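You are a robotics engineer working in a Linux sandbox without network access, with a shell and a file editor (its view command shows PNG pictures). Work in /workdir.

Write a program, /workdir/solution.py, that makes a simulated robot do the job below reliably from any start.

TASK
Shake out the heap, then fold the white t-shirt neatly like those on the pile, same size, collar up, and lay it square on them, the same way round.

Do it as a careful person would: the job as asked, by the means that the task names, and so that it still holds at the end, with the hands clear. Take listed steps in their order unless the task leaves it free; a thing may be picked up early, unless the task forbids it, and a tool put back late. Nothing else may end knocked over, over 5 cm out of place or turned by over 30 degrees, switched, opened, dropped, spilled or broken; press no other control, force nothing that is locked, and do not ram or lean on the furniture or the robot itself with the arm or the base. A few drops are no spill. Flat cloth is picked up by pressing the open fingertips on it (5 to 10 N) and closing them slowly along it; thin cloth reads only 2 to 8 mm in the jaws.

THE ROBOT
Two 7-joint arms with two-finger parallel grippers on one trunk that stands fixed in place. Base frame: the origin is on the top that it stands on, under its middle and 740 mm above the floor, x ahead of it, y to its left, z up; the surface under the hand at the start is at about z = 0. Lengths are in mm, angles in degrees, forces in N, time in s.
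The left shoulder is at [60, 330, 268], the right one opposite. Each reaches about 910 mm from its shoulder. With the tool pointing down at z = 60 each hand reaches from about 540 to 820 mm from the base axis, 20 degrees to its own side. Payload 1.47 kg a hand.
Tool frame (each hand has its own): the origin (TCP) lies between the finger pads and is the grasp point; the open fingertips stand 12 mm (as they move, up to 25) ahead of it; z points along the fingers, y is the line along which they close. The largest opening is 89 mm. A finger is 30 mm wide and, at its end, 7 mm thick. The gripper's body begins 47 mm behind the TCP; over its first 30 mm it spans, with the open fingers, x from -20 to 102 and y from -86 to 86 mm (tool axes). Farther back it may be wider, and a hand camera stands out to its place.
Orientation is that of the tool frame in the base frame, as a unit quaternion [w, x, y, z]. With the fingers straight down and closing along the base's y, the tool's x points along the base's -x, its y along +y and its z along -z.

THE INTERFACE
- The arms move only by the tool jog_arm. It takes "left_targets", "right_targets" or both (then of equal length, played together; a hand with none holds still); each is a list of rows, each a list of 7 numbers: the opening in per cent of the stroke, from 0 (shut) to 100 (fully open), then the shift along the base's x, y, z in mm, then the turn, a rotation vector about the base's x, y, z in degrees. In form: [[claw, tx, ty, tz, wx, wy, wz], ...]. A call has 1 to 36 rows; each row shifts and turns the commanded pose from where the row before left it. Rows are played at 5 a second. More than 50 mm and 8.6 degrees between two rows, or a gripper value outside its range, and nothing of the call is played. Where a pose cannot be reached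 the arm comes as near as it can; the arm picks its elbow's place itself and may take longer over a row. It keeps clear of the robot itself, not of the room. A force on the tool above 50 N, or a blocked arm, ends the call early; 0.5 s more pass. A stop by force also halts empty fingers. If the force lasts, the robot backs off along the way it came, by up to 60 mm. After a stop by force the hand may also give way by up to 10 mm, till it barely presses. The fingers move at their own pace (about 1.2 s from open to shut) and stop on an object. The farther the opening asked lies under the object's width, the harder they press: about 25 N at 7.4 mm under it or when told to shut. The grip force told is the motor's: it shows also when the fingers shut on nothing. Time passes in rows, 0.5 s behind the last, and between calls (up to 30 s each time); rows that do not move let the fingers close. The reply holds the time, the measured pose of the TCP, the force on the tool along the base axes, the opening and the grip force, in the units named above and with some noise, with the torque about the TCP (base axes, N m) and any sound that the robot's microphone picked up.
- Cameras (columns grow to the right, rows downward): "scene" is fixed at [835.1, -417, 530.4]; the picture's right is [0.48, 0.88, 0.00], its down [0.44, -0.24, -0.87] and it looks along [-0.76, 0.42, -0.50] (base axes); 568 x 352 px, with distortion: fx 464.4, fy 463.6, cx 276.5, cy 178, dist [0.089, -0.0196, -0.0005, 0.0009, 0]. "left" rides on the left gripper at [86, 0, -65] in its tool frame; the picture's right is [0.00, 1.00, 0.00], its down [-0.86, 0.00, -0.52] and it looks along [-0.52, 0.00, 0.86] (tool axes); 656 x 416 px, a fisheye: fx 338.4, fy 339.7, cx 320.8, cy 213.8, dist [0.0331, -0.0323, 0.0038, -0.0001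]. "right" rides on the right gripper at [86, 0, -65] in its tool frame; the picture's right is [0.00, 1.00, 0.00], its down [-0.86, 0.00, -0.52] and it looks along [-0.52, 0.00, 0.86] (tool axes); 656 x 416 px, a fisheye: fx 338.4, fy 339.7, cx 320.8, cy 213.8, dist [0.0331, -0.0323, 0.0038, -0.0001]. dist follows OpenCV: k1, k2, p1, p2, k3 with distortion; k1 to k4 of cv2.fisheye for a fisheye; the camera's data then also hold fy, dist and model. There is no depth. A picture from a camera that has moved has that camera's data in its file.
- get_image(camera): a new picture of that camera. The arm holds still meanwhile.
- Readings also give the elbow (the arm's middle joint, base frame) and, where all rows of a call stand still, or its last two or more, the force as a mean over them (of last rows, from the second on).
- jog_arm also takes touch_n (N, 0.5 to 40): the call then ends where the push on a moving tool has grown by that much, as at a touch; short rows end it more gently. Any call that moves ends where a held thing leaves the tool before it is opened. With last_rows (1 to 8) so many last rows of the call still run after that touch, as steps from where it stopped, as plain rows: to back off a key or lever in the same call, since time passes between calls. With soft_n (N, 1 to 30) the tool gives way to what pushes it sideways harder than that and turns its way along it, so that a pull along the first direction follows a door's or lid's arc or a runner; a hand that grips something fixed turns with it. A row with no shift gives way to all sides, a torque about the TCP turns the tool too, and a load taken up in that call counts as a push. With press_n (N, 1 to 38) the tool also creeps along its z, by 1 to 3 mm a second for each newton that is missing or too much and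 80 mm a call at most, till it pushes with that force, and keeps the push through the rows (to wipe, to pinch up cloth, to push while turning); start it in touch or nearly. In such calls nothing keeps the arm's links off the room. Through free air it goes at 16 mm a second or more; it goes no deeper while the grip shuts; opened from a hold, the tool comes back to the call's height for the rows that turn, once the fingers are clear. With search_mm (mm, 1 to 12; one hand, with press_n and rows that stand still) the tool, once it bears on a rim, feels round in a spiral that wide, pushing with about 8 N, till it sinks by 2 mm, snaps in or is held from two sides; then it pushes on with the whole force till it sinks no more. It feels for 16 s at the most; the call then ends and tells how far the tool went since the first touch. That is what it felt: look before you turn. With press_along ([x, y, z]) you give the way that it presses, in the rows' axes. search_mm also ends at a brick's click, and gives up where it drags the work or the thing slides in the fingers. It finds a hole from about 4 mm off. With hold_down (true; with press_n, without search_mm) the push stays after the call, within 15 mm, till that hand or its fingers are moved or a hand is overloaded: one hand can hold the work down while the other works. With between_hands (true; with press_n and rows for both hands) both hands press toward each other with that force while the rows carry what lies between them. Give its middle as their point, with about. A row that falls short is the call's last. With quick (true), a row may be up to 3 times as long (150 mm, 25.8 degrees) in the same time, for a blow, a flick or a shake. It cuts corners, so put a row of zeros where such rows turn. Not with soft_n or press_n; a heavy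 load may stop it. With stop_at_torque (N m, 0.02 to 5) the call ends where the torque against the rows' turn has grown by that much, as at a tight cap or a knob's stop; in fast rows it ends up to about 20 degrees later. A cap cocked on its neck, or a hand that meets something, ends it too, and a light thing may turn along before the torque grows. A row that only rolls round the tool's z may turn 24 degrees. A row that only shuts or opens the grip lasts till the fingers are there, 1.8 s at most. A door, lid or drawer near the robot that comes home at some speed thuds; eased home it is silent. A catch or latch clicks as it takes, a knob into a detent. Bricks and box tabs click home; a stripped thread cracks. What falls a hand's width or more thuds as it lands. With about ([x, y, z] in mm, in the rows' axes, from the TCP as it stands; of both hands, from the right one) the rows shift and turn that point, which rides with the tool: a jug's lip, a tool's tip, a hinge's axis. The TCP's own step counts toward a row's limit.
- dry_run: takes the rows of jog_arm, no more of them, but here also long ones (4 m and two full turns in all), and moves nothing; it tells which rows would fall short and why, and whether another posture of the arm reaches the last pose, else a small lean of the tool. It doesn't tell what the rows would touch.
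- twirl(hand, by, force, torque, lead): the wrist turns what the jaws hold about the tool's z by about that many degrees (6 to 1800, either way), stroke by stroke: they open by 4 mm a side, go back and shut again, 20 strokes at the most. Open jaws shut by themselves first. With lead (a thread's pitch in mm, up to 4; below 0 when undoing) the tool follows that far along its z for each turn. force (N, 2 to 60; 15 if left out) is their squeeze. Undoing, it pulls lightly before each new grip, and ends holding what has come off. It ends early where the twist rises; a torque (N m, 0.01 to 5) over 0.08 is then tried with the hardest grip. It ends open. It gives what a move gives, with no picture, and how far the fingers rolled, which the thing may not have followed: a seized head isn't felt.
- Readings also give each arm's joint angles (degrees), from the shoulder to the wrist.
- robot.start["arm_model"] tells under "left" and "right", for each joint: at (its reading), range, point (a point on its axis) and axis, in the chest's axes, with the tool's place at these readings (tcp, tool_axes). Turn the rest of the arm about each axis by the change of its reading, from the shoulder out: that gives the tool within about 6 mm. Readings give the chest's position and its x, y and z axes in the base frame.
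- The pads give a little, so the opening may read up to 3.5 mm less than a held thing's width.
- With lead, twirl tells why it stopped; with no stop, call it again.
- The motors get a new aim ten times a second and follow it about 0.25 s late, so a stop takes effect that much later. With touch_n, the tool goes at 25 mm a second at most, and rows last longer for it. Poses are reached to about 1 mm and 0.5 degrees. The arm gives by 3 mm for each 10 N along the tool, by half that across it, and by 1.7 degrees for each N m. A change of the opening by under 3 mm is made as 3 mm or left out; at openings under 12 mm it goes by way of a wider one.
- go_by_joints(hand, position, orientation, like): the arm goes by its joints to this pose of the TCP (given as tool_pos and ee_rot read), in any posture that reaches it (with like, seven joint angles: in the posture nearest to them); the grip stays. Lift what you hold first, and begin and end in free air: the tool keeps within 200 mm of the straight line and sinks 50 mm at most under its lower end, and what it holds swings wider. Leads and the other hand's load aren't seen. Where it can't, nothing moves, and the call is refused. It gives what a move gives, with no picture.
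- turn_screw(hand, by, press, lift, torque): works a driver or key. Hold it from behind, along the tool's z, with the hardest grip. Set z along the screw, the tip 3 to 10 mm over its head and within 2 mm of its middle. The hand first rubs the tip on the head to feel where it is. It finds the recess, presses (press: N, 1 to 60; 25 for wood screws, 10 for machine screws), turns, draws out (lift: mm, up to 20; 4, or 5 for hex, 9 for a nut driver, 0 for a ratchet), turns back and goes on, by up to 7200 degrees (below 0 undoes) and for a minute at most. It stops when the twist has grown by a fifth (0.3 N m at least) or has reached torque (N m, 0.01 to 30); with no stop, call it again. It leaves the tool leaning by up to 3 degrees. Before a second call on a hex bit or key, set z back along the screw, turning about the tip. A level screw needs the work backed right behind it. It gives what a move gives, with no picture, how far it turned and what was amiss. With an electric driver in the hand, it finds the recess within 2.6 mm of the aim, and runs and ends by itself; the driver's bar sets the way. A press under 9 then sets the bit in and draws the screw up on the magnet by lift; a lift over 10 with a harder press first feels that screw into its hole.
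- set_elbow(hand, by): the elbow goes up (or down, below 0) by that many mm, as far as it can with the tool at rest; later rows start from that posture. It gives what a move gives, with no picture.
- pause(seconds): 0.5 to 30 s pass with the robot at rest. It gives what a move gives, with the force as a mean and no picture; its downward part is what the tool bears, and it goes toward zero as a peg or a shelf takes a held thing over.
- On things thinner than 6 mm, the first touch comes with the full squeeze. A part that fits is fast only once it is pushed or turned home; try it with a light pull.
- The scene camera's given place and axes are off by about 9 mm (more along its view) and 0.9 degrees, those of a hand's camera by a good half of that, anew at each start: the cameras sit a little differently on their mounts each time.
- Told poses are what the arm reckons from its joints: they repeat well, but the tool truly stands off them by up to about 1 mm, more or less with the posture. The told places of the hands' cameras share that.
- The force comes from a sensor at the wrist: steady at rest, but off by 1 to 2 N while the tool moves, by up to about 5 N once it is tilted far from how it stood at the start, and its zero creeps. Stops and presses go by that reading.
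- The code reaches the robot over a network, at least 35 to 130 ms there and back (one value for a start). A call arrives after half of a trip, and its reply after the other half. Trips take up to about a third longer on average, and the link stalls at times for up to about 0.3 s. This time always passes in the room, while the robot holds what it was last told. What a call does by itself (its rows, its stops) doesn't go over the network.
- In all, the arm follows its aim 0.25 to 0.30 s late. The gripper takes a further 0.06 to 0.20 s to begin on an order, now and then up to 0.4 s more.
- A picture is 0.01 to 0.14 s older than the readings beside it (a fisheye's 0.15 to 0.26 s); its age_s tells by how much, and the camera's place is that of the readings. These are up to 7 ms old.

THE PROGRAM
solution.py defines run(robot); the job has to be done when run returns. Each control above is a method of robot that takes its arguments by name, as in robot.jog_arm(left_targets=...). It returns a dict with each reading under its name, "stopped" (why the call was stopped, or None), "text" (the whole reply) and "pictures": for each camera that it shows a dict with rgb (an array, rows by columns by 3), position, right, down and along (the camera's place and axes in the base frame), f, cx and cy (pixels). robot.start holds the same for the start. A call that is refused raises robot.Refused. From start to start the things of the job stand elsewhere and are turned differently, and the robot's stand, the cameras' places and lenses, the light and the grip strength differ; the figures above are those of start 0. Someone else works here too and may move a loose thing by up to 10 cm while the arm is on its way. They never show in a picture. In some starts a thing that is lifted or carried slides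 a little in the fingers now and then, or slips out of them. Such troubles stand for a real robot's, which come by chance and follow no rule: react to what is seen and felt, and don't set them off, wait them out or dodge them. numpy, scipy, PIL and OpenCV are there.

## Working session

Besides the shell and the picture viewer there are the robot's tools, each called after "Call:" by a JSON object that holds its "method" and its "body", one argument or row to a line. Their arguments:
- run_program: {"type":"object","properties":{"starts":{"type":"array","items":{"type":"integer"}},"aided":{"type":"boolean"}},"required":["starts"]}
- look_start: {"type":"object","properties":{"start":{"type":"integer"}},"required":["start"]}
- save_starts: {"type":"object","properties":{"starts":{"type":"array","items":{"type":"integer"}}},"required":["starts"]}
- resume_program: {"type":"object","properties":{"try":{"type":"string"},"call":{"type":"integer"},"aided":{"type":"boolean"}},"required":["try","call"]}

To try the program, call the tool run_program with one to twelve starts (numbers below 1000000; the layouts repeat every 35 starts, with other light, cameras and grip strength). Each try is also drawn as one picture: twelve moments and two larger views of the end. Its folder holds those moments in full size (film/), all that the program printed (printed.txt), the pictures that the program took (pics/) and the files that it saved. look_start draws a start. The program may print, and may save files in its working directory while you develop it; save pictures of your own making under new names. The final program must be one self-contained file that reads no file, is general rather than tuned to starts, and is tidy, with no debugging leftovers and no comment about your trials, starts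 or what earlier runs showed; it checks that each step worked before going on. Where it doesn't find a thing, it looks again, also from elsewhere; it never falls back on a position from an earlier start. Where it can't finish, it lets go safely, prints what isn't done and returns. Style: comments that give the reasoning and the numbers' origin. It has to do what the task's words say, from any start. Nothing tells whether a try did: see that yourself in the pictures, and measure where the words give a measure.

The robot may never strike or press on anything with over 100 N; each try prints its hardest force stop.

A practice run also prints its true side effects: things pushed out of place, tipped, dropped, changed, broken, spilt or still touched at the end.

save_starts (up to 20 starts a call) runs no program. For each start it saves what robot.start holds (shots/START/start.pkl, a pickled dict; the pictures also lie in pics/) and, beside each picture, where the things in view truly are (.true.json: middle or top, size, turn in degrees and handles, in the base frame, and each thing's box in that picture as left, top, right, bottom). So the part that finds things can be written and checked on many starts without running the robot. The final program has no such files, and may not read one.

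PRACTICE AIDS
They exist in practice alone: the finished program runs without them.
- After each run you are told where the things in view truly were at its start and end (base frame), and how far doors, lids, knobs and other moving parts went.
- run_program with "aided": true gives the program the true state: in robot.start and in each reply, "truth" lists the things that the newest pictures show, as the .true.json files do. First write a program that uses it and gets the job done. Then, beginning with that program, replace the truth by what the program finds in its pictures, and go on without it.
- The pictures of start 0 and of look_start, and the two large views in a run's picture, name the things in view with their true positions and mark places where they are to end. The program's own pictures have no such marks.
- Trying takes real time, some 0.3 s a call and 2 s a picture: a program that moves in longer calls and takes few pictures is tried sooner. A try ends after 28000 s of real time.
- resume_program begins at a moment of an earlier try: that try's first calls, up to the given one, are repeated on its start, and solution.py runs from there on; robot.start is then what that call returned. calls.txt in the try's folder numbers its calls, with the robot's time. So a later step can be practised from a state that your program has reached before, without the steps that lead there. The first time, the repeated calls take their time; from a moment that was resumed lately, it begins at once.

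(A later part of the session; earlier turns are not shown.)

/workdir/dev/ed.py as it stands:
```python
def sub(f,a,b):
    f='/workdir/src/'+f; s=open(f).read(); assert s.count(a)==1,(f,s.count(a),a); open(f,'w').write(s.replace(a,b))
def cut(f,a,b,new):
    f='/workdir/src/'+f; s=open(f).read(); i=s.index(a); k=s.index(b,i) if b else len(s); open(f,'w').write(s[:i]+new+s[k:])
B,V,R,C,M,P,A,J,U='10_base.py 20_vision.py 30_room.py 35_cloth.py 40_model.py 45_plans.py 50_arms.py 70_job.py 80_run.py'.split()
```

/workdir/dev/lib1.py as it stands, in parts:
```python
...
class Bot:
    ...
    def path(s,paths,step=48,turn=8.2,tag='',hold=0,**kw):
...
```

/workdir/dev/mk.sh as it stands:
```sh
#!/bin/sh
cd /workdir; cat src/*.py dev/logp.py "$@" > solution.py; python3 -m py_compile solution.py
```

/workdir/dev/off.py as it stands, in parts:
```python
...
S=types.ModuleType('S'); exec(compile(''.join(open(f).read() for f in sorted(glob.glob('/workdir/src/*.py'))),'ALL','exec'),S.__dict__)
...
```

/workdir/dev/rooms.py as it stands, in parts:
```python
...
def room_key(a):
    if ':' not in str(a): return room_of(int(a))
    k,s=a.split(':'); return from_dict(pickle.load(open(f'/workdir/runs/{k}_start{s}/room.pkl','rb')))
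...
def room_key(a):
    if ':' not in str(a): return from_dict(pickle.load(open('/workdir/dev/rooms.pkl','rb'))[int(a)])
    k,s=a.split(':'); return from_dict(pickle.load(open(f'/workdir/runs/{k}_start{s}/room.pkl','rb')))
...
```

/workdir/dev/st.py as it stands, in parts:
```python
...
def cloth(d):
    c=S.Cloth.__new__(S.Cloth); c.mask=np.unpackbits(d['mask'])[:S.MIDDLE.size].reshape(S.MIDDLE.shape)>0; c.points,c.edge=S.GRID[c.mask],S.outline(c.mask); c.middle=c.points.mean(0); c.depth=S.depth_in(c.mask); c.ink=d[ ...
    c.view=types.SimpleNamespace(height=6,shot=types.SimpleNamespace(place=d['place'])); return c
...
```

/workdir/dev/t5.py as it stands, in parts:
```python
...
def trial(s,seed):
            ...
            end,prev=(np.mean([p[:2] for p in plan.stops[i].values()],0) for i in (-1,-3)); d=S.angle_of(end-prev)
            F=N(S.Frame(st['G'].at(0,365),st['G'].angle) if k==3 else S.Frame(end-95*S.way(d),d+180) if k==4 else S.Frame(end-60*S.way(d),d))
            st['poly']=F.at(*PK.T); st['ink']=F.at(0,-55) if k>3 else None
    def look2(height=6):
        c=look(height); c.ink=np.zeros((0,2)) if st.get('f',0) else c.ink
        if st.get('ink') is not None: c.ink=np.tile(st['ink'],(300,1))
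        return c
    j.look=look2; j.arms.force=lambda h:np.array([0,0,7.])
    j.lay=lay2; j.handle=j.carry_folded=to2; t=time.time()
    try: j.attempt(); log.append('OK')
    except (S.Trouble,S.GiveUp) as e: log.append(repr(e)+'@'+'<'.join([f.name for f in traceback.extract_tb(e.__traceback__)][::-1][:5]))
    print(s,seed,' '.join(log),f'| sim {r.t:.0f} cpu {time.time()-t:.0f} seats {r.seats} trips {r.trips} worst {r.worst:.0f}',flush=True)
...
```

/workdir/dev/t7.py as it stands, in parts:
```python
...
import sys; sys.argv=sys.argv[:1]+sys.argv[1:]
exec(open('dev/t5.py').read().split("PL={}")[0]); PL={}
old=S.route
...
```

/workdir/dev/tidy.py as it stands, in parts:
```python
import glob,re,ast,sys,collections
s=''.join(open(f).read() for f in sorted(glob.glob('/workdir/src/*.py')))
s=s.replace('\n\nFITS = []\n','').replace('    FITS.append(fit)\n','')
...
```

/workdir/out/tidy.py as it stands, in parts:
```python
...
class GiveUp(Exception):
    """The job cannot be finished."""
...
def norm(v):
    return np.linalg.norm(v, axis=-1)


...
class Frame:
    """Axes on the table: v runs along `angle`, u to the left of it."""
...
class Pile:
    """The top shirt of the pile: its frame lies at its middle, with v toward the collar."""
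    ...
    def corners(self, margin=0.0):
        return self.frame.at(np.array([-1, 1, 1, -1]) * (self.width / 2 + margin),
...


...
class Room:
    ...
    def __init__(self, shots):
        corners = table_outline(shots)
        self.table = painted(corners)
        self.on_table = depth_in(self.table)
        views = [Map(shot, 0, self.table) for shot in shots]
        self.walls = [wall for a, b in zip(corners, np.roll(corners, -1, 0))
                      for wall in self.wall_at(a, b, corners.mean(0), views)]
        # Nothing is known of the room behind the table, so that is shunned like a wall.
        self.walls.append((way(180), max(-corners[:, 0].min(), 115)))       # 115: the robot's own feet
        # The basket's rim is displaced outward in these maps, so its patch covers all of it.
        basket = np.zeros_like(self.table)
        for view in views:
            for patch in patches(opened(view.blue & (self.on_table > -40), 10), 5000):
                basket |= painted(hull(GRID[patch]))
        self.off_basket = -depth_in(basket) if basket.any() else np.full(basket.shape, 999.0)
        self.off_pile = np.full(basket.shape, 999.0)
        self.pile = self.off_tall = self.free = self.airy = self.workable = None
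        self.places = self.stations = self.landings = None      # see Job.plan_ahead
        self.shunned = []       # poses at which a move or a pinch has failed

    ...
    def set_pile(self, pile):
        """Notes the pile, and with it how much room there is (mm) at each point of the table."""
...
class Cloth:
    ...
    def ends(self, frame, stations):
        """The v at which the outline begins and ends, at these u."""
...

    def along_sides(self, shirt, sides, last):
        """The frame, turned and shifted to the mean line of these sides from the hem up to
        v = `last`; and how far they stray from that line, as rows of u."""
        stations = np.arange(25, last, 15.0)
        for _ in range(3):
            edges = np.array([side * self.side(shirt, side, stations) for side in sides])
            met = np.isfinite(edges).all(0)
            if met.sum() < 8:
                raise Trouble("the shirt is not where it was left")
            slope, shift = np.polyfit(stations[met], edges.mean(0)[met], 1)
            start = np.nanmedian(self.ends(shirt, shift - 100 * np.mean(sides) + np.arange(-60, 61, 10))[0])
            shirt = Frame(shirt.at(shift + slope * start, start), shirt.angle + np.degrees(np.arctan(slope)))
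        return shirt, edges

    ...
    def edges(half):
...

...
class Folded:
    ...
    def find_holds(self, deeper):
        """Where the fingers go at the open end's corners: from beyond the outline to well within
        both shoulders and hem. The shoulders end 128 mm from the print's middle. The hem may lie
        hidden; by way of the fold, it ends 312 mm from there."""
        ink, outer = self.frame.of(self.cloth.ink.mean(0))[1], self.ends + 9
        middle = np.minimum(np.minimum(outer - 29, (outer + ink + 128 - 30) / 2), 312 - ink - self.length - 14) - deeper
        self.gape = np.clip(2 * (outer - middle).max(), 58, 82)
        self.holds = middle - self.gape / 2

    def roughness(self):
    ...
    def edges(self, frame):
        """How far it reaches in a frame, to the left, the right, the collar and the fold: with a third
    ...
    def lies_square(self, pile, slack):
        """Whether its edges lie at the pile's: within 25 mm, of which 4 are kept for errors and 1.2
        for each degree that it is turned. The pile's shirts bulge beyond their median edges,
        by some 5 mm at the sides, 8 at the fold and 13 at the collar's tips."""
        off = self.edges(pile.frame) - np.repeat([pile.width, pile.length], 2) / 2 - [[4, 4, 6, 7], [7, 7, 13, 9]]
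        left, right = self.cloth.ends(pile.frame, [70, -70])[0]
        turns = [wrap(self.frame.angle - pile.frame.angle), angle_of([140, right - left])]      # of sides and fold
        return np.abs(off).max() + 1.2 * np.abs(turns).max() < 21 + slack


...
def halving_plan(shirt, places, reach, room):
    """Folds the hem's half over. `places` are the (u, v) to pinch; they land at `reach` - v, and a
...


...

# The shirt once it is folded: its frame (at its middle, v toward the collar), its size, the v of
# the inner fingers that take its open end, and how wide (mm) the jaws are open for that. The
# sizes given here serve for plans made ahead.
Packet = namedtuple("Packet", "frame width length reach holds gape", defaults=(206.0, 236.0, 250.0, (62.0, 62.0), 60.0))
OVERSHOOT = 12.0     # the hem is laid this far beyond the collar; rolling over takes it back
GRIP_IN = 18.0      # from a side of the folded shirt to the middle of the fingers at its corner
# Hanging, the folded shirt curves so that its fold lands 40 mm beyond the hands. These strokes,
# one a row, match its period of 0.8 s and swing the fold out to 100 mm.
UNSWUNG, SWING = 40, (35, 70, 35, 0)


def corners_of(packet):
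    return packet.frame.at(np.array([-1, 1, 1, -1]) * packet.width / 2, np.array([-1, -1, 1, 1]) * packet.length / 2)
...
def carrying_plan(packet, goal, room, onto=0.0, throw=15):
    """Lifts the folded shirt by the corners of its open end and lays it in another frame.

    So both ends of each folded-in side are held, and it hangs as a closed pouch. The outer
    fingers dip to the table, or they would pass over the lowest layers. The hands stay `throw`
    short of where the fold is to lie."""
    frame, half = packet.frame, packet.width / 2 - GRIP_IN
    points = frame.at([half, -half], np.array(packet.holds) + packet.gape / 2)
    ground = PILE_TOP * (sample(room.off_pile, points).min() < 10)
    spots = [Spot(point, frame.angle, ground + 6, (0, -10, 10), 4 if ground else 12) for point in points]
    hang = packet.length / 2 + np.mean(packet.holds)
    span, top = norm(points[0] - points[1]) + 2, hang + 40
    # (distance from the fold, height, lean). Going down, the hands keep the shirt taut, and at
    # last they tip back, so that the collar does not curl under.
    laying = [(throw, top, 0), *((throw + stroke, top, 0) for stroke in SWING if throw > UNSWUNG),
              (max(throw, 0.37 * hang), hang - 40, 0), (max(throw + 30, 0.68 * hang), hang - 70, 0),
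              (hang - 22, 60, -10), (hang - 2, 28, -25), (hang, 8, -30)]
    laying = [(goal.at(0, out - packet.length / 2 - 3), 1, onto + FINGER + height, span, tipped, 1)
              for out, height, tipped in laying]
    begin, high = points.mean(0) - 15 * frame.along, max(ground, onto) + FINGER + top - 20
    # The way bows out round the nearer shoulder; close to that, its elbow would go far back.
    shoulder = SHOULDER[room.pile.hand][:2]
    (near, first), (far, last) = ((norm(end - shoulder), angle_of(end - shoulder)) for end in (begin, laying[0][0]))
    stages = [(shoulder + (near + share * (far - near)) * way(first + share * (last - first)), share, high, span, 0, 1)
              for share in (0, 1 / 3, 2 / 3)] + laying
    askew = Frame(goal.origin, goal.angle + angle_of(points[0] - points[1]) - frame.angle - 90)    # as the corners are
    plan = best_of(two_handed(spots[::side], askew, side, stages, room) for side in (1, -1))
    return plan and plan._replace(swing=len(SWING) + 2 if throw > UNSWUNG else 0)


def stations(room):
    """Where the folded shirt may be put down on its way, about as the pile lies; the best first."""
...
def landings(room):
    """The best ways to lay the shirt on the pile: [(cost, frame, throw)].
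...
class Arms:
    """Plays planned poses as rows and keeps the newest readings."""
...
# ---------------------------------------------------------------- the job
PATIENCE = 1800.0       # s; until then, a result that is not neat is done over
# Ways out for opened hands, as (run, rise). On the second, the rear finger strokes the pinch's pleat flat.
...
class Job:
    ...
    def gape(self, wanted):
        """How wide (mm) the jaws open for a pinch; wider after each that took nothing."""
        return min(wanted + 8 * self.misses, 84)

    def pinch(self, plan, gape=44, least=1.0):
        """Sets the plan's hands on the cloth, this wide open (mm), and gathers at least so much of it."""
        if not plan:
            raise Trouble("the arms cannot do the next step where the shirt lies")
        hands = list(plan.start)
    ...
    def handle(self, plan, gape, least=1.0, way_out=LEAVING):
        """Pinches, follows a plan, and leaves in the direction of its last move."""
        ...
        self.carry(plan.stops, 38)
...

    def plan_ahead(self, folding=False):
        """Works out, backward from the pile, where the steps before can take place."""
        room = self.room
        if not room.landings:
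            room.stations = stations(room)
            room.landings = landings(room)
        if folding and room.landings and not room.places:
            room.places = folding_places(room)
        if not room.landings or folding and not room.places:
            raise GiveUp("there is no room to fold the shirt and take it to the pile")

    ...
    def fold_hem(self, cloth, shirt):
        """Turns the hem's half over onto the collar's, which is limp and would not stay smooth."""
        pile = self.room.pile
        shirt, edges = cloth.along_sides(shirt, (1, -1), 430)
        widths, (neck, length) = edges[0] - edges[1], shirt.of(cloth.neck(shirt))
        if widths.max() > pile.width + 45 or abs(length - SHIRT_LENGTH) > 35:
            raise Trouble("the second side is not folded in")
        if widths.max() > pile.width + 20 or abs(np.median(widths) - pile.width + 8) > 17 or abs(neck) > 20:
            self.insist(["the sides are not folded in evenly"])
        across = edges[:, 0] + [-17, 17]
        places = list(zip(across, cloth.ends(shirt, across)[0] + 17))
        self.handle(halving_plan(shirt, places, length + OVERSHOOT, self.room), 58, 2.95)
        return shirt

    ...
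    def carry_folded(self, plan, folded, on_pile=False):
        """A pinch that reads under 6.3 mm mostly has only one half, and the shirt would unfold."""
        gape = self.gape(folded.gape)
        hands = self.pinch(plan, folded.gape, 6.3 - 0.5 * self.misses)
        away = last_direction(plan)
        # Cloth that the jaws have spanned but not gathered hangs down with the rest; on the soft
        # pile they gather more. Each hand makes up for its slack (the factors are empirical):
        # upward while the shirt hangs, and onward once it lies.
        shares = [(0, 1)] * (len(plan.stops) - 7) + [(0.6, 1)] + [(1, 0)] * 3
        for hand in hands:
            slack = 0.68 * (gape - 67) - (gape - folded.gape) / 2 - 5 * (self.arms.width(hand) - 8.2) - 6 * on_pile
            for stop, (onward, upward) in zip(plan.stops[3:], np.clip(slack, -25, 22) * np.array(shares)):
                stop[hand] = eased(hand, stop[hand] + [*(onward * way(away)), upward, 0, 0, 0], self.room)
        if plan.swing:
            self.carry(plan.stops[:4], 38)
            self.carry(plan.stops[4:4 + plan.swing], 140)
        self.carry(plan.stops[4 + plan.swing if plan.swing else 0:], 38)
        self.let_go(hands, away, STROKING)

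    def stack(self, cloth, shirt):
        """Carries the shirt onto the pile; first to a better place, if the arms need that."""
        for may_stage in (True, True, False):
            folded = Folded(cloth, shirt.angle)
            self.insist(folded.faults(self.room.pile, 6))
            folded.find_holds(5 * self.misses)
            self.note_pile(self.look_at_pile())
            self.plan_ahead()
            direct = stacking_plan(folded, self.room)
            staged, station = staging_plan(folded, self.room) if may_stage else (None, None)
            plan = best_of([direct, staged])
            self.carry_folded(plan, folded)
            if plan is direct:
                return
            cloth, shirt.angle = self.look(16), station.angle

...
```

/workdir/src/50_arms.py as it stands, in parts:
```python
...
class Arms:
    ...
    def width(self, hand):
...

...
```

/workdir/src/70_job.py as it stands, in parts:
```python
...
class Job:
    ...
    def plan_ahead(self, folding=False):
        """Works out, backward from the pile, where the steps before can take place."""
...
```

```bash
cd /workdir; cat dev/t42.py | head -30; python3 dev/t42.py 068 2>&1 | cut -c1-260 | head -60; for s in 175 179 180 181 188 190 192 198 203 209; do f=$(ls -d runs/068_start$s)/log.txt; grep -E '^[0-9]+ \[' $f | tail -1 | cut -c1-40; done
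```

```text
import re,glob,sys
for run in sorted(glob.glob('/workdir/runs/%s_*'%sys.argv[1])):
    L=open(run+'/log.txt').read().split('\n'); st='L'; out=[]; prev=None
    for l in L:
        if l.startswith('lay to'): st='L'
        elif l.startswith('flap'): st='F'
        elif l.startswith('strip'): st='H'
        elif l.startswith('  folded'): st='R'
        elif l.startswith('stack') or l.startswith('  off'): st='C'
        elif l.startswith('TROUBLE'): out.append('||')
        m=re.search(r'(pinch|carry|rise)<(\w+) L\S+ w(\S+) F\S+ e\d+ R\S+ w(\S+)',l)
        if m:
            w=[float(m[3]),float(m[4])]
            if m[1]=='pinch' and max(w)<20:
                out.append(f'{st}{w[0]:.1f}/{w[1]:.1f}'); prev=len(out)-1
            elif m[1]=='carry' and prev is not None and st!='L':
                out[prev]=out[prev].split('>')[0]+f'>{w[0]:.1f}/{w[1]:.1f}'
            elif m[1]=='rise' and prev is not None: out[prev]+='x'; prev=None
    print(run[-3:],' '.join(out))
175 L4.4/2.4 L4.4/3.6 L2.4/2.0 F4.0/3.2>4.0/3.2 F4.4/2.8>4.4/2.8 H3.2/4.0>3.2/4.0 R7.2/7.2>6.8/7.2 C8.0/11.2>6.8/9.6
179 L2.7/2.7 L3.7/2.7 L2.7/2.4 L2.4/2.4 F3.1/3.1>3.1/3.1 F3.1/3.1>3.1/2.7 H4.1/5.1>3.7/4.4 R6.8/8.2>6.5/6.8 C3.7/8.5x C6.5/8.2>5.1/6.5 || L2.7/3.7 L2.7/4.1 L2.4/3.1 F4.1/2.4>4.1/2.4 F5.1/2.7>5.1/2.7 H3.7/5.4>3.7/5.1 R7.5/7.5>7.1/6.8 C9.5/8.2>7.5/6.1 || L7.5/3.
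180 L3.5/4.9 L2.4/3.1 L3.5/3.5 L2.1/2.4 L2.8/2.4 F2.8/2.8>2.8/2.8 F3.1/3.1>3.1/3.1 H3.1/2.8x H3.5/3.1>3.5/3.1 R8.0/6.3>6.3/5.9 C8.4/7.7>7.3/6.3 || L3.8/2.8 L3.1/2.8 L4.5/3.8 L3.8/3.5 L2.1/2.1 L2.4/2.8 L2.4/2.1 F2.8/2.8>2.8/2.8 F2.4/3.8>2.4/3.8 H5.6/3.5>5.2/3.1
181 L3.1/3.5 L2.7/3.5 L3.5/2.7 L2.7/2.7 L1.2/2.7 L2.7/2.7 F2.7/4.3>2.7/4.3 F2.3/3.5>2.3/3.5 H2.7/5.1x H3.9/5.1>3.5/4.7 R6.2/7.0>5.5/6.6 C7.0/10.9>5.9/9.4 || L3.5/5.5 L3.5/3.9 L3.9/3.5x || L3.1/2.7 L3.5/3.1 L2.7/2.3 L3.1/2.3 F3.5/2.7>3.5/2.7 F3.9/3.5>3.9/3.5 H2
188 L4.8/2.8 L4.0/3.5 L3.2/3.5 L2.0/2.5 F2.8/3.2>2.5/3.2 F3.2/4.5>3.2/4.0 H3.5/2.5x H8.8/3.2x || L4.5/4.0 L2.8/4.0 L2.8/2.5 L2.8/2.0 F2.5/6.0>2.5/5.5 F2.8/4.5>2.8/4.5 H2.8/3.5x H2.8/3.5x H2.5/4.0x || L4.0/2.8 L2.8/3.5 L2.5/2.5 L2.5/1.5 F2.5/4.0>2.5/4.0 F3.2/4.
190 L3.1/3.6 L3.1/3.6 L2.3/2.9 F6.0/2.9>5.2/2.9 F3.9/2.9>3.9/2.9 H3.6/2.3x H3.9/3.6>3.9/3.1 R7.3/7.3>6.8/6.8 C6.5/8.1>4.7/6.0
192 L6.5/6.7 L3.1/4.3 L3.1/3.1 L4.8/6.5 L1.9/2.9 F4.3/3.1>4.1/3.1 F4.1/2.9>4.1/3.1 H4.8/3.1>4.1/3.1 R7.9/6.7>7.2/6.5 C9.1/10.1>7.7/7.7
198 L4.1/4.3 L3.6/4.3 L4.1/3.6 L3.6/3.6 L2.4/2.4x L3.2/2.4 F4.3/3.2>4.3/3.2 F4.1/3.2>4.1/3.2 H6.9/3.2>6.4/3.2 R8.0/8.4>7.1/7.6 C11.2/7.6>9.2/6.4 || L4.3/2.4 L3.6/4.3 L2.4/4.3 L2.4/4.1 L2.8/4.3 L2.0/2.8 L2.8/2.4 F4.3/3.2>4.3/3.2 F3.2/2.4>3.2/2.4 H4.8/4.1>4.8/3.
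203 L3.2/4.3 L2.0/3.5 L4.1/4.3 L3.2/4.9 L5.2/4.1 L3.2/2.9 L4.1/4.9 L2.9/2.3 L2.3/2.3 F2.9/3.5>2.9/3.5 F3.2/4.1>2.9/4.1 H4.1/4.3>3.5/4.3 R6.7/6.7>6.4/6.7 C6.1/7.5x C8.1/8.1>6.4/6.7
209 L2.9/2.9 L2.9/2.6 L0.0/2.9x L3.8/3.2 L2.9/2.6 L1.9/2.6 L0.0/1.9x F3.2/3.8>3.2/3.5 F2.6/3.8>2.6/3.8 H2.9/1.6x H3.5/1.6x H3.2/1.6x || L1.9/3.5 L1.9/3.2 L2.9/3.5 L2.9/3.5 L1.9/1.9 L1.9/2.6 F2.6/3.2>2.6/3.2 F2.9/2.9>2.9/2.9 H3.8/1.9x H4.5/3.5>4.5/3.5 R7.0/6.4>
166 [2182] t=369 hold_eye<view L[380,330
564 [6571] t=1270 hold_eye<view L[380,32
483 [5148] t=1061 hold_eye<view L[380,33
535 [5691] t=1245 hold_eye<view L[284,43
513 [5117] t=1110 hold_eye<view L[380,33
179 [2164] t=400 hold_eye<view L[381,329
216 [2935] t=511 hold_eye<view L[381,329
477 [5483] t=1040 hold_eye<view L[380,33
318 [3871] t=804 hold_eye<view L[311,422
1039 [8611] t=2235 hold_eye<view L[380,3
```

```bash
cd /workdir; for s in 175 179 180 181 188 190 192 198 203 209; do echo "== $s"; grep -E 'p67|  off|TROUBLE|Trouble:|Slipped:|surveyed|pile was' runs/068_start$s/log.txt | grep -v TROUBLE | cut -c1-150; done; cat runs/068_start179/printed.txt
```

```text
== 175
surveyed [447,-505] 186.1 200.0 223.0 walls [(180, 126), (180, 138)]
  p67 188.0 241.0 box [193,252] out [1,4,6,4] fill 0.91 rough 19.46
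  p67 198.0 232.0 box [201,242] out [1,1,9,2] fill 0.92 rough 12.57
  off [-1,-7,-4,4,-1,-8,-6,4] turn -2.58 [3,-4] -4.9
== 179
surveyed [369,-588] 184.78 198.0 221.0 walls [(-180, 223), (180, 234)]
  p67 203.8 232.8 box [208,241] out [2,2,6,3] fill 0.92 rough 18.4
  p67 197.8 228.0 box [205,237] out [4,3,8,2] fill 0.91 rough 25.21
  p67 214.2 215.0 box [224,231] out [3,7,9,6] fill 0.82 rough 50.93
  off [12,-1,-11,-12,16,-2,-7,-7] turn -8.05 [4,-2] 5.71
<run_path>.Trouble: it is not smooth, it does not lie square on the pile
  p67 193.8 245.8 box [205,253] out [6,5,5,2] fill 0.87 rough 30.01
  p67 183.0 240.0 box [198,244] out [8,7,3,1] fill 0.89 rough 15.71
  off [-10,-10,-6,14,-8,-4,-6,14] turn -2.55 [0,-13] -4.09
<run_path>.Trouble: its width is off
  p67 195.6 243.0 box [198,253] out [1,2,8,3] fill 0.9 rough 25.83
  p67 188.0 232.8 box [199,238] out [4,6,4,2] fill 0.9 rough 17.92
  off [-16,-1,-5,6,-12,-1,-7,5] turn 3.05 [-9,-5] 3.68
== 180
surveyed [362,-523] 177.09 201.0 224.0 walls [(-179, 219), (180, 232)]
  p67 214.8 241.0 box [219,247] out [3,1,5,1] fill 0.91 rough 18.95
  p67 227.8 232.8 box [230,251] out [0,2,15,3] fill 0.89 rough 10.31
  off [10,10,-2,2,8,9,4,2] turn 1.13 [1,-3] -3.27
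<run_path>.Trouble: its width is off, something sticks out
  p67 192.0 230.0 box [201,244] out [2,7,11,3] fill 0.88 rough 19.63
  p67 200.6 230.8 box [205,239] out [1,3,8,1] fill 0.92 rough 18.27
  off [1,-6,7,-10,0,-2,6,-11] turn -2.77 [4,6] -1.23
== 181
surveyed [327,406] -48.5 200.0 222.0 walls [(-45, 525), (180, 320)]
  p67 203.0 240.8 box [211,246] out [6,2,5,0] fill 0.91 rough 16.7
  p67 208.8 217.0 box [213,241] out [1,2,18,7] fill 0.87 rough 15.53
  off [31,-24,30,-42,32,-19,31,-40] turn -8.6 [27,35] 19.29
<run_path>.Trouble: something sticks out, it does not lie square on the pile
<run_path>.Trouble: a move ended early (stopped in row 2 (left hand): the force on the tool passed its limit at 50 N (the readings are from after the 
  p67 204.8 235.8 box [211,244] out [2,4,5,2] fill 0.9 rough 28.39
  p67 205.0 231.0 box [212,236] out [5,2,5,0] fill 0.91 rough 21.45
  p67 208.8 234.0 box [211,241] out [1,1,5,1] fill 0.93 rough 14.06
  off [8,2,4,-1,8,7,8,4] turn -8.48 [3,6] -9.73
== 188
surveyed [504,-457] 181.71 203.0 225.0 walls [(-180, 122), (180, 134)]
<run_path>.Trouble: a move ended early (stopped in row 1 (left hand): the force on the tool passed its limit at 50 N (the readings are from after the 
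<run_path>.Trouble: the fingers get no hold of the shirt
  p67 197.0 240.8 box [204,248] out [3,4,6,1] fill 0.91 rough 24.53
  p67 203.0 237.0 box [211,247] out [3,5,6,5] fill 0.92 rough 16.06
  off [0,-3,10,-6,-1,-1,5,-7] turn 2.52 [2,7] 0.0
== 190
surveyed [397,-379] 188.98 201.0 224.0 walls [(-180, 171), (180, 182)]
  p67 212.0 237.8 box [218,249] out [3,4,8,3] fill 0.9 rough 19.97
  p67 215.0 231.0 box [220,241] out [2,3,9,2] fill 0.92 rough 11.07
  off [11,-3,-9,6,8,-1,-9,5] turn -2.03 [7,-9] -0.41
== 192
surveyed [471,-501] 181.4 199.0 222.0 walls [(179, 119), (180, 132)]
  p67 200.0 237.6 box [205,244] out [2,3,5,1] fill 0.93 rough 14.01
  p67 203.4 236.0 box [208,245] out [4,1,10,0] fill 0.92 rough 11.4
  off [-4,2,9,0,0,4,12,0] turn -3.08 [-3,2] -4.09
== 198
surveyed [487,-555] 174.21 202.0 224.0 walls [(-179, 129), (180, 140)]
  p67 192.0 246.0 box [203,254] out [3,7,2,6] fill 0.89 rough 21.33
  p67 194.0 231.0 box [207,240] out [3,10,6,3] fill 0.88 rough 27.83
  off [-16,3,-2,-2,-17,7,-5,0] turn 2.09 [-10,-2] 4.49
<run_path>.Trouble: it does not lie square on the pile
  p67 196.0 243.0 box [206,249] out [6,4,4,2] fill 0.9 rough 23.01
  p67 201.0 236.0 box [208,240] out [1,6,4,1] fill 0.91 rough 28.49
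  off [-13,6,12,-12,-14,9,9,-13] turn 1.03 [-10,12] 0.82
== 203
surveyed [342,417] -51.52 199.0 224.0 walls [(-45, 526), (180, 320)]
  p67 207.8 241.0 box [218,252] out [2,8,9,2] fill 0.88 rough 20.22
  p67 209.0 234.0 box [222,241] out [4,8,5,2] fill 0.89 rough 23.81
  p67 215.0 235.8 box [221,243] out [2,4,7,0] fill 0.91 rough 18.09
  off [3,6,4,-2,1,9,3,-2] turn -0.95 [-1,-1] -1.23
== 209
surveyed [470,-384] 189.37 201.0 226.0 walls [(-180, 124), (180, 136)]
<run_path>.Trouble: the fingers get no hold of the shirt
  p67 216.8 239.6 box [230,247] out [5,8,6,1] fill 0.88 rough 20.72
  p67 220.6 237.0 box [237,243] out [5,12,5,1] fill 0.87 rough 30.38
  p67 218.8 235.0 box [236,244] out [6,11,8,1] fill 0.86 rough 29.13
<run_path>.Trouble: the fingers get no hold of the shirt
<run_path>.Trouble: the fingers get no hold of the shirt
<run_path>.Slipped: the shirt slipped out of a hand
  p67 218.0 255.0 box [225,263] out [3,4,6,2] fill 0.91 rough 20.53
  p67 217.0 250.0 box [228,262] out [3,7,10,2] fill 0.88 rough 26.0
<run_path>.Trouble: the front of the shirt is not on top
  p67 218.0 236.0 box [225,246] out [1,6,8,2] fill 0.92 rough 20.19
  p67 235.8 239.8 box [243,257] out [2,5,16,2] fill 0.88 rough 16.34
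  off [14,12,12,-12,15,10,19,-12] turn -2.57 [0,11] -2.05
Starting over: it is not smooth, it does not lie square on the pile
Starting over: its width is off
The shirt lies folded on the pile.
```

```bash
cd /workdir; cp -r src old/src_068b; cat > /tmp/e.py <<'EOF'
import sys; sys.path.insert(0,'/workdir/dev')
from ed import *
sub(J,'PATIENCE = 1800.0 ','PATIENCE = 2400.0 ')
sub(J,'''        if not room.landings:
            room.stations = stations(room)
            room.landings = landings(room)
''','''        if not room.landings or norm(room.pile.corners() - room.planned_for).max() > 3:
            room.planned_for, room.stations = room.pile.corners(), stations(room)
            room.landings = landings(room) or room.landings
''')
sub(R,'self.places = self.stations = self.landings = None      # see Job.plan_ahead','self.places = self.stations = self.landings = self.planned_for = None       # see Job.plan_ahead')
sub(J,'''        return min(wanted + 8 * self.misses, 84)
''','''        return min(wanted + 8 * self.misses, 84)

    def deeper(self):
        """How much farther (mm) from its edges the cloth is taken after pinches that took too little."""
        return 5 * min(self.misses, 3)
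''')
sub(J,'''        for _ in range(3):
            with suppress(Missed):
                return step''','''        for _ in range(5):
            with suppress(Missed):
                return step''')
sub(J,'''        across = edges[:, 0] + [-17, 17]
        places = list(zip(across, cloth.ends(shirt, across)[0] + 17))
        self.handle(halving_plan(shirt, places, length + OVERSHOOT, self.room), 58, 2.95)
''','''        inset = 17 + self.deeper()      # a finger is 30 mm wide
        across = edges[:, 0] + [-inset, inset]
        places = list(zip(across, cloth.ends(shirt, across)[0] + inset))
        # Body and folded-in side together read 3 mm or more as a rule; in the end, less is tried too.
        self.handle(halving_plan(shirt, places, length + OVERSHOOT, self.room), 58, 2.95 if self.misses < 3 else 2.3)
''')
sub(J,'hands = self.pinch(plan, folded.gape, 6.3 - 0.5 * self.misses)','hands = self.pinch(plan, folded.gape, 6.3 - 0.5 * min(self.misses, 2))')
s=open('/workdir/src/'+J).read(); assert s.count('find_holds(5 * self.misses)')==2
open('/workdir/src/'+J,'w').write(s.replace('find_holds(5 * self.misses)','find_holds(self.deeper())'))
sub(C,'''        self.holds = middle - self.gape / 2
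''','''        self.holds, self.inset = middle - self.gape / 2, GRIP_IN + deeper
''')
sub(P,'''# The shirt once it is folded: its frame (at its middle, v toward the collar), its size, the v of
# the inner fingers that take its open end, and how wide (mm) the jaws are open for that. The
# sizes given here serve for plans made ahead.
Packet = namedtuple("Packet", "frame width length reach holds gape", defaults=(206.0, 236.0, 250.0, (62.0, 62.0), 60.0))
OVERSHOOT = 12.0     # the hem is laid this far beyond the collar; rolling over takes it back
GRIP_IN = 18.0      # from a side of the folded shirt to the middle of the fingers at its corner
''','''OVERSHOOT = 12.0    # the hem is laid this far beyond the collar; rolling over takes it back
GRIP_IN = 18.0      # from a side of the folded shirt to the middle of the fingers at its corner
# The shirt once it is folded: its frame (at its middle, v toward the collar), its size, the v of
# the inner fingers that take its open end, how wide (mm) the jaws are open for that and how far
# from its sides they are. The sizes given here serve for plans made ahead.
Packet = namedtuple("Packet", "frame width length reach holds gape inset",
                    defaults=(206.0, 236.0, 250.0, (62.0, 62.0), 60.0, GRIP_IN))
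''')
sub(P,'frame, half = packet.frame, packet.width / 2 - GRIP_IN','frame, half = packet.frame, packet.width / 2 - packet.inset')
sub(C,'of which 4 are kept for errors and 1.2\n','of which 4 are kept for errors and 1.5\n')
sub(C,'+ 1.2 * np.abs(turns).max()','+ 1.5 * np.abs(turns).max()')
EOF
python3 /tmp/e.py; python3 dev/tidy.py /tmp/tidy.py; head -20 dev/fake.py; cat dev/rooms.py | head -30
```

```text
undefined set()
lines 2074 longest [118, 119, 119, 119, 119, 120, 120, 120] over120 0
# offline stand-in for the robot: exact joints, pictures rendered from a painted table with a polygon shirt
from off import *
MODEL=pickle.load(open('/workdir/runs/014_start10/elb.pkl','rb'))[0]
import inspect
def who(): return '<'.join([f.function for f in inspect.stack()[2:12] if f.function not in ('jog','move','call','jog_arm','lay2','to2','trial','<module>')][:3])
class Fake:
    class Refused(Exception): pass
    def __init__(s,run):
        s.L=looks(run); s.t=0; s.r={'arm_model':MODEL}; s.ch={h:S.Chain(h,MODEL[h]) for h in S.HANDS}; s.room=None; s.worst=99; s.n=0; s.seats=0; s.trips=0
        s.arms=S.Arms.__new__(S.Arms); s.arms.reading=s.r
        for h in S.HANDS: s.go_by_joints(h,S.VIEW[h][:3],np.roll(S.rotation(S.VIEW[h]).as_quat(),1),[27,-30,0,80,0,100,27])
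        s.start=dict(s.r)
    def rep(s): s.n+=1; return dict(s.r,stopped=None,text='',time=s.t)
    def go_by_joints(s,hand,position,orientation,like):
        q0=s.r.get(hand+'_joint angles'); same=q0 is not None and np.linalg.norm(np.subtract(position,s.r[hand+'_tool_pos']))<2
        s.r[hand+'_tool_pos']=position; s.r[hand+'_ee_rot']=orientation; s.r[hand+'_contact_force']=[0,0,0]; s.r[hand+'_width']=6.5; q=np.array(like,float)
        for k in range(5): q=s.ch[hand].toward(q,s.arms.pose(hand))
        if s.room:
            tr,po=s.ch[hand].sweep(q0,q); o=S.OTHER[hand]; T={hand:tr,o:s.arms.pose(o)[None]}; P={hand:po,o:s.ch[o].follow(s.r[o+'_joint angles'],T[o])}; g=S.clearance(T,s.room,P).min()
            if g<min(s.worst,-8): print('   tightJ',who(),round(g),why(T,s.room,P)[:1],q0.round(),q.round())
from off import *
def from_dict(C):
    R=S.Room.__new__(S.Room); un=lambda b:np.unpackbits(np.frombuffer(b,np.uint8))[:S.MIDDLE.size].reshape(S.MIDDLE.shape)>0
    R.table=un(C['table']); R.on_table=S.depth_in(R.table); b=un(C['basket']); R.off_basket=-S.depth_in(b) if b.any() else np.full(b.shape,999.); R.walls=[(np.array(o),x) for o,x in C['walls']]; R.shunned=[]; R.places=R.stations=R.landings=None
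    p=C['pile']; R.set_pile(S.Pile(S.Frame(p[0],p[1]),p[2],p[3],np.array(p[4]),p[5])); return R
def room_of(s):
    f=sorted(glob.glob(f'/workdir/runs/*_start{s}/room.pkl'))
    if f: return from_dict(pickle.load(open(f[0],'rb')))
    L=looks(f'/workdir/runs/015_start{s}'); eye=L[-1]['cam']; first=[l for l in L if l['cam']==eye][0]['shot'].remounted(L[-1]['mount'])
    room=S.Room([L[-2]['shot'],L[-1]['shot'],first]); room.set_pile(S.find_pile(S.Map(L[-2]['shot'],40,room.table),room.table) or S.find_pile(S.Map(first,40,room.table),room.table)); return room
def room_key(a):
    if ':' not in str(a): return room_of(int(a))
    k,s=a.split(':'); return from_dict(pickle.load(open(f'/workdir/runs/{k}_start{s}/room.pkl','rb')))
def room_map(room,label=''):
    im=np.zeros(S.MIDDLE.shape+(3,),np.uint8); im[room.table]=70; im[room.free>0]=110; im[room.workable>0]=150; im[room.off_basket<0]=(200,120,0); im[room.off_pile<0]=(0,160,0)
    for o,d in room.walls: im[np.abs(S.GRID@o-d)<2]=(0,0,255)
    dot(im,room.pile.frame.at(0,100),(255,255,255),4)
    for h in S.HANDS: dot(im,S.SHOULDER[h],(255,255,255),32)
    return im
def fin_map(im,label):
    im=np.ascontiguousarray(im[60:560][::-1,::-1]); cv2.putText(im,label,(5,25),0,.9,(0,255,255),2); return cv2.resize(im,None,fx=.55,fy=.55,interpolation=cv2.INTER_AREA)
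def room_key(a):
    if ':' not in str(a): return from_dict(pickle.load(open('/workdir/dev/rooms.pkl','rb'))[int(a)])
    k,s=a.split(':'); return from_dict(pickle.load(open(f'/workdir/runs/{k}_start{s}/room.pkl','rb')))
def explain(f,room):
    g=S.LEAST_GAP; S.LEAST_GAP=-45
    try: p=f()
    finally: S.LEAST_GAP=g
    if not p: return 'none'
    T=S.tracks_through(p.over,[p.start,*p.stops]); return round(p.worth),why(T,room)
```

```bash
cd /workdir; python3 - <<'EOF'
import sys; sys.path.insert(0,'/workdir/dev')
from ed import *
sub(J,'PATIENCE = 2400.0 ','PATIENCE = 3000.0 ')
s=open('dev/t5.py').read()
s=s.replace("    j.lay=lay2;","""    def width(h):
        return 1.5 if st.get('f',0) in (2,4) and j.misses<4 and not st.get('got')==st.get('f') else 6.5
    j.arms.width=width; pinch=j.pinch
    def pinch2(*a):
        try: h=pinch(*a)
        except S.Missed: log.append('x%d'%a[0].worth); raise
        st['got']=st.get('f'); return h
    j.pinch=pinch2
    j.lay=lay2;""")
open('dev/t45.py','w').write(s)
EOF
cat dev/off.py | head -12; export OMP_NUM_THREADS=1 OPENBLAS_NUM_THREADS=1; (timeout 170 python3 dev/t45.py 22:0 > /tmp/a.txt 2>&1 & timeout 170 python3 dev/t45.py 6:0 > /tmp/b.txt 2>&1; wait); cat /tmp/a.txt /tmp/b.txt | cut -c1-300
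```

```text
import sys,glob,pickle,json,numpy as np,cv2,types,os
sys.path.insert(0,'/workdir/dev')
from cam import load; from sheet import sheet
S=types.ModuleType('S'); exec(compile(''.join(open(f).read() for f in sorted(glob.glob('/workdir/src/*.py'))),'ALL','exec'),S.__dict__)
def looks(run,mount=None):
    L=pickle.load(open(run+'/looks.pkl','rb'))
    fs=[f for f in sorted(glob.glob(run+'/pics/*.png')) if not os.path.basename(f).startswith('000')]
    assert len(fs)>=len(L),(len(fs),len(L))
    fs=fs[-len(L):] if len(fs)>len(L) else fs
    for l,f in zip(L,fs):
        l['file']=f
        if l['cam']!='scene':
   tightJ go_by_joints<reset_elbows<carry -18 ['-18 l:room:elb@4/14'] [-29. -69.  27. 130.  26. 117.  -8.] [ 43. -53.   0. 133.   1. 102.  43.]
22 0 D X S H270 H270 f-10 f12 x3 x-2 x-5 x-10 f-10 R7 x7 x3 x2 x1 C1 OK | sim 418 cpu 81 seats 3 trips 81 worst -18
```

```bash
cd /workdir; export OMP_NUM_THREADS=1 OPENBLAS_NUM_THREADS=1; ls -d runs/015_start6 runs/03[67]_start6; cat > /tmp/t.py <<'EOF'
import sys,time; sys.path.insert(0,'/workdir/dev')
from rooms import *
for k in ['068:181','068:198','068:179']:
    R=room_key(k); j=S.Job.__new__(S.Job); j.room=R
    t=time.time(); j.plan_ahead(); t1=time.time()-t; a=[(round(c,1),f.origin.round(),th) for c,f,th in R.landings]
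    t=time.time(); j.plan_ahead(); t2=time.time()-t
    p=R.pile; R.set_pile(S.Pile(S.Frame(p.frame.origin+[5,-4],p.frame.angle+1),p.width,p.length,p.ink,p.light))
    t=time.time(); j.plan_ahead(); print(k,round(t1,1),round(t2,2),round(time.time()-t,1),a,[(round(c,1),f.origin.round(),th) for c,f,th in R.landings],flush=True)
EOF
(timeout 100 python3 /tmp/t.py > /tmp/a.txt 2>&1 & timeout 100 python3 dev/t45.py 34:0 > /tmp/b.txt 2>&1; wait); cat /tmp/a.txt /tmp/b.txt | cut -c1-400
```

```text
runs/015_start6
runs/036_start6
068:181 0.7 0.0 0.6 [(10.0, array([327., 406.]), 65), (0.0, array([327., 406.]), 15), (4.0, array([327., 406.]), 38)] [(10.0, array([332., 402.]), 65), (4.0, array([332., 402.]), 38), (0.0, array([332., 402.]), 15)]
068:198 0.5 0.0 0.3 [(44.0, array([ 482., -544.]), 110), (35.0, array([ 485., -550.]), 110)] [(44.0, array([ 487., -548.]), 110)]
068:179 1.3 0.0 1.1 [(4.0, array([ 369., -588.]), 38), (16.0, array([ 369., -588.]), 90), (10.0, array([ 369., -588.]), 65)] [(19.0, array([ 372., -587.]), 65), (13.0, array([ 372., -587.]), 38), (25.0, array([ 372., -587.]), 90)]
```

```bash
cd /workdir; cat > dev/var.py <<'EOF'


# ---- development only: ends the try after 5200 s of real time, so that the batch is back before the deadline
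_uncut = Arms.call; _CUT = []
def _cut(self, control, **k):
    if _time.time() - _T0 > 5200 and not _CUT:
        _CUT.append(1); raise GiveUp('practice cut by the clock')
    return _uncut(self, control, **k)
Arms.call = _cut
EOF
python3 dev/tidy.py /workdir/old/tidy_069.py; cp -r src old/src_069; dev/mk.sh dev/var.py; tail -12 solution.py; export OMP_NUM_THREADS=1 OPENBLAS_NUM_THREADS=1; (nohup nice -n 19 timeout 900 python3 dev/t45.py 34:0 6:0 > /tmp/c.txt 2>&1 &)
```

```text
undefined set()
lines 2074 longest [118, 119, 119, 119, 119, 120, 120, 120] over120 0
        pile=(P.frame.origin.tolist(), P.frame.angle, float(P.width), float(P.length), P.ink.tolist(), float(P.light))), open('room.pkl', 'wb'))
    say('surveyed', P.frame.origin, P.frame.angle, float(P.width), float(P.length), *(['err', P.frame.origin - G['centre'][:2], float(wrap(P.frame.angle - G['yaw'] - 90))] if G else []), 'walls', [(round(float(angle_of(o))), round(d)) for o, d in R.walls])
Job.survey = _survey2


# ---- development only: ends the try after 5200 s of real time, so that the batch is back before the deadline
_uncut = Arms.call; _CUT = []
def _cut(self, control, **k):
    if _time.time() - _T0 > 5200 and not _CUT:
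        _CUT.append(1); raise GiveUp('practice cut by the clock')
    return _uncut(self, control, **k)
Arms.call = _cut
```

Call:
{"method": "run_program", "body": {
  "starts": [244,216,223,214,233,211,227,240],
  "aided": true
}}

```text
start 244: the program ran to its end; ended at 981 s after 417 calls; force stops 0; side effects: none; picture: runs/069_start244/film.png
truly, at the start (base frame, mm): white t-shirt middle [415.0, -50.0, 37.0], its own corners (two of the hem, then the upper outer ends) [[401.0, 19.0, 2.0], [431.0, -26.0, 2.0], [416.0, -158.0, 1.0], [337.0, -23.0, 11.0]], the middle of its top edge [407.0, -89.0, 40.0], 16% lying open; folded grey t-shirt middle [467.0, -385.0, 31.0], turned 100.0 degrees; folded black t-shirt middle [464.0, -384.0, 10.0], turned 97.0 degrees
truly, at the end (base frame, mm): white t-shirt middle [471.0, -384.0, 53.0], its own corners (two of the hem, then the upper outer ends) [[361.0, -443.0, 54.0], [341.0, -361.0, 55.0], [417.0, -305.0, 51.0], [471.0, -376.0, 46.0]], the middle of its top edge [362.0, -399.0, 58.0], 28% lying open; folded grey t-shirt middle [467.0, -385.0, 31.0], turned 100.0 degrees
Starting over: the sides are not folded in evenly
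The shirt lies folded on the pile.

start 216: the program ran to its end; ended at 888 s after 344 calls; force stops 0; side effects: none; picture: runs/069_start216/film.png
truly, at the start (base frame, mm): white t-shirt middle [131.0, 151.0, 36.0], its own corners (two of the hem, then the upper outer ends) [[92.0, 93.0, 2.0], [103.0, 146.0, 2.0], [206.0, 229.0, 1.0], [167.0, 78.0, 11.0]], the middle of its top edge [164.0, 173.0, 40.0], 16% lying open; folded grey t-shirt middle [330.0, 410.0, 31.0], turned -139.0 degrees; folded black t-shirt middle [319.0, 404.0, 10.0], turned -142.0 degrees
truly, at the end (base frame, mm): white t-shirt middle [258.0, 431.0, 56.0], its own corners (two of the hem, then the upper outer ends) [[392.0, 399.0, 46.0], [302.0, 334.0, 55.0], [233.0, 414.0, 46.0], [255.0, 396.0, 56.0]], the middle of its top edge [360.0, 361.0, 56.0], 26% lying open
truly, parts that move: light switch rocker turns from -7 (shut) to 7 (open) degrees: 7 at the start, 7 to 7 on the way, 7 at the end; room door lever turns from 0 (shut) to 40 (open) degrees: -0 at the start, -0 to -0 on the way, -0 at the end
Starting over: an arm would touch something
The shirt lies folded on the pile.

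start 223: the program ran to its end; ended at 699 s after 345 calls; force stops 0; side effects: none; picture: runs/069_start223/film.png
truly, at the start (base frame, mm): white t-shirt middle [418.0, -72.0, 37.0], its own corners (two of the hem, then the upper outer ends) [[498.0, -76.0, 1.0], [418.0, -95.0, 1.0], [400.0, 29.0, 1.0], [476.0, -143.0, 3.0]], the middle of its top edge [334.0, -12.0, 2.0], 16% lying open; folded grey t-shirt middle [503.0, -459.0, 31.0], turned 92.0 degrees; folded black t-shirt middle [505.0, -451.0, 10.0], turned 89.0 degrees
truly, at the end (base frame, mm): white t-shirt middle [513.0, -454.0, 57.0], its own corners (two of the hem, then the upper outer ends) [[406.0, -496.0, 53.0], [413.0, -425.0, 53.0], [473.0, -473.0, 72.0], [505.0, -499.0, 58.0]], the middle of its top edge [408.0, -466.0, 51.0], 24% lying open
Starting over: its length is off, something sticks out, it is not square, it does not lie square on the pile
Starting over: the white shirt is not to be seen
Starting over: the white shirt is not to be seen
Starting over: the white shirt is not to be seen
Starting over: the white shirt is not to be seen
Starting over: the white shirt is not to be seen
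Starting over: the white shirt is not to be seen
Starting over: the white shirt is not to be seen
Starting over: the white shirt is not to be seen
Starting over: the white shirt is not to be seen
Starting over: the white shirt is not to be seen
Not done: the shirt is not folded on the pile (the white shirt is not to be seen).

start 214: the program ran to its end; ended at 887 s after 388 calls; force stops 0; side effects: none; picture: runs/069_start214/film.png
truly, at the start (base frame, mm): white t-shirt middle [335.0, -170.0, 36.0], its own corners (two of the hem, then the upper outer ends) [[349.0, -239.0, 2.0], [319.0, -194.0, 2.0], [334.0, -62.0, 1.0], [413.0, -197.0, 11.0]], the middle of its top edge [343.0, -132.0, 40.0], 16% lying open; folded grey t-shirt middle [367.0, -596.0, 31.0], turned 96.0 degrees; folded black t-shirt middle [364.0, -592.0, 10.0], turned 93.0 degrees
truly, at the end (base frame, mm): white t-shirt middle [361.0, -585.0, 56.0], its own corners (two of the hem, then the upper outer ends) [[252.0, -621.0, 57.0], [248.0, -568.0, 54.0], [341.0, -542.0, 52.0], [370.0, -625.0, 50.0]], the middle of its top edge [254.0, -586.0, 53.0], 24% lying open; folded grey t-shirt middle [366.0, -596.0, 31.0], turned 96.0 degrees
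Starting over: it does not lie square on the pile
The shirt lies folded on the pile.

start 233: the program ran to its end; ended at 1474 s after 693 calls; force stops 0; side effects: none; picture: runs/069_start233/film.png
truly, at the start (base frame, mm): white t-shirt middle [418.0, -122.0, 37.0], its own corners (two of the hem, then the upper outer ends) [[498.0, -126.0, 1.0], [418.0, -145.0, 1.0], [400.0, -21.0, 1.0], [476.0, -193.0, 3.0]], the middle of its top edge [334.0, -62.0, 2.0], 16% lying open; folded grey t-shirt middle [488.0, -553.0, 31.0], turned 85.0 degrees; folded black t-shirt middle [491.0, -541.0, 10.0], turned 83.0 degrees
truly, at the end (base frame, mm): white t-shirt middle [435.0, -134.0, 13.0], its own corners (two of the hem, then the upper outer ends) [[481.0, -276.0, 10.0], [548.0, -237.0, 6.0], [456.0, -137.0, 9.0], [484.0, -124.0, 9.0]], the middle of its top edge [486.0, -214.0, 2.0], 25% lying open
Starting over: a move ended early (out of reach)
Starting over: it does not lie square on the pile
Starting over: a move ended early (out of reach)
Starting over: the sides are not folded in evenly
Starting over: a move ended early (out of reach)
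Starting over: it does not lie square on the pile
Not done: the shirt is not folded on the pile (practice cut by the clock).

start 211: the program ran to its end; ended at 426 s after 182 calls; force stops 0; side effects: none; picture: runs/069_start211/film.png
truly, at the start (base frame, mm): white t-shirt middle [386.0, -70.0, 36.0], its own corners (two of the hem, then the upper outer ends) [[399.0, -139.0, 2.0], [369.0, -94.0, 2.0], [384.0, 38.0, 1.0], [463.0, -97.0, 11.0]], the middle of its top edge [393.0, -32.0, 40.0], 16% lying open; folded grey t-shirt middle [398.0, -379.0, 31.0], turned 90.0 degrees; folded black t-shirt middle [401.0, -370.0, 10.0], turned 87.0 degrees
truly, at the end (base frame, mm): white t-shirt middle [407.0, -383.0, 54.0], its own corners (two of the hem, then the upper outer ends) [[285.0, -448.0, 62.0], [280.0, -336.0, 46.0], [368.0, -320.0, 51.0], [373.0, -420.0, 50.0]], the middle of its top edge [296.0, -373.0, 56.0], 26% lying open; folded grey t-shirt middle [398.0, -379.0, 31.0], turned 90.0 degrees
The shirt lies folded on the pile.

start 227: the program ran to its end; ended at 592 s after 262 calls; force stops 0; side effects: none; picture: runs/069_start227/film.png
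truly, at the start (base frame, mm): white t-shirt middle [415.0, -50.0, 37.0], its own corners (two of the hem, then the upper outer ends) [[401.0, 19.0, 2.0], [431.0, -26.0, 2.0], [416.0, -158.0, 1.0], [337.0, -23.0, 11.0]], the middle of its top edge [407.0, -89.0, 40.0], 16% lying open; folded grey t-shirt middle [474.0, -506.0, 31.0], turned 92.0 degrees; folded black t-shirt middle [475.0, -499.0, 10.0], turned 90.0 degrees
truly, at the end (base frame, mm): white t-shirt middle [465.0, -510.0, 55.0], its own corners (two of the hem, then the upper outer ends) [[339.0, -581.0, 44.0], [363.0, -432.0, 53.0], [417.0, -444.0, 57.0], [462.0, -504.0, 45.0]], the middle of its top edge [354.0, -522.0, 59.0], 27% lying open; folded grey t-shirt middle [474.0, -506.0, 31.0], turned 92.0 degrees
Starting over: a move ended early (out of reach)
The shirt lies folded on the pile.

start 240: the program ran to its end; ended at 836 s after 360 calls; force stops 0; side effects: none; picture: runs/069_start240/film.png
truly, at the start (base frame, mm): white t-shirt middle [131.0, 151.0, 36.0], its own corners (two of the hem, then the upper outer ends) [[92.0, 93.0, 2.0], [103.0, 146.0, 2.0], [206.0, 229.0, 1.0], [167.0, 78.0, 11.0]], the middle of its top edge [164.0, 173.0, 40.0], 16% lying open; folded grey t-shirt middle [333.0, 437.0, 31.0], turned -135.0 degrees; folded black t-shirt middle [325.0, 432.0, 10.0], turned -138.0 degrees
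truly, at the end (base frame, mm): white t-shirt middle [322.0, 440.0, 57.0], its own corners (two of the hem, then the upper outer ends) [[438.0, 380.0, 76.0], [366.0, 307.0, 62.0], [330.0, 423.0, 62.0], [301.0, 395.0, 50.0]], the middle of its top edge [390.0, 374.0, 67.0], 24% lying open; folded grey t-shirt middle [323.0, 438.0, 31.0], turned -134.0 degrees
truly, parts that move: light switch rocker turns from -7 (shut) to 7 (open) degrees: 7 at the start, 7 to 7 on the way, 7 at the end; room door lever turns from 0 (shut) to 40 (open) degrees: -0 at the start, -0 to -0 on the way, -0 at the end
Starting over: the sides are not folded in evenly
The shirt lies folded on the pile.
```

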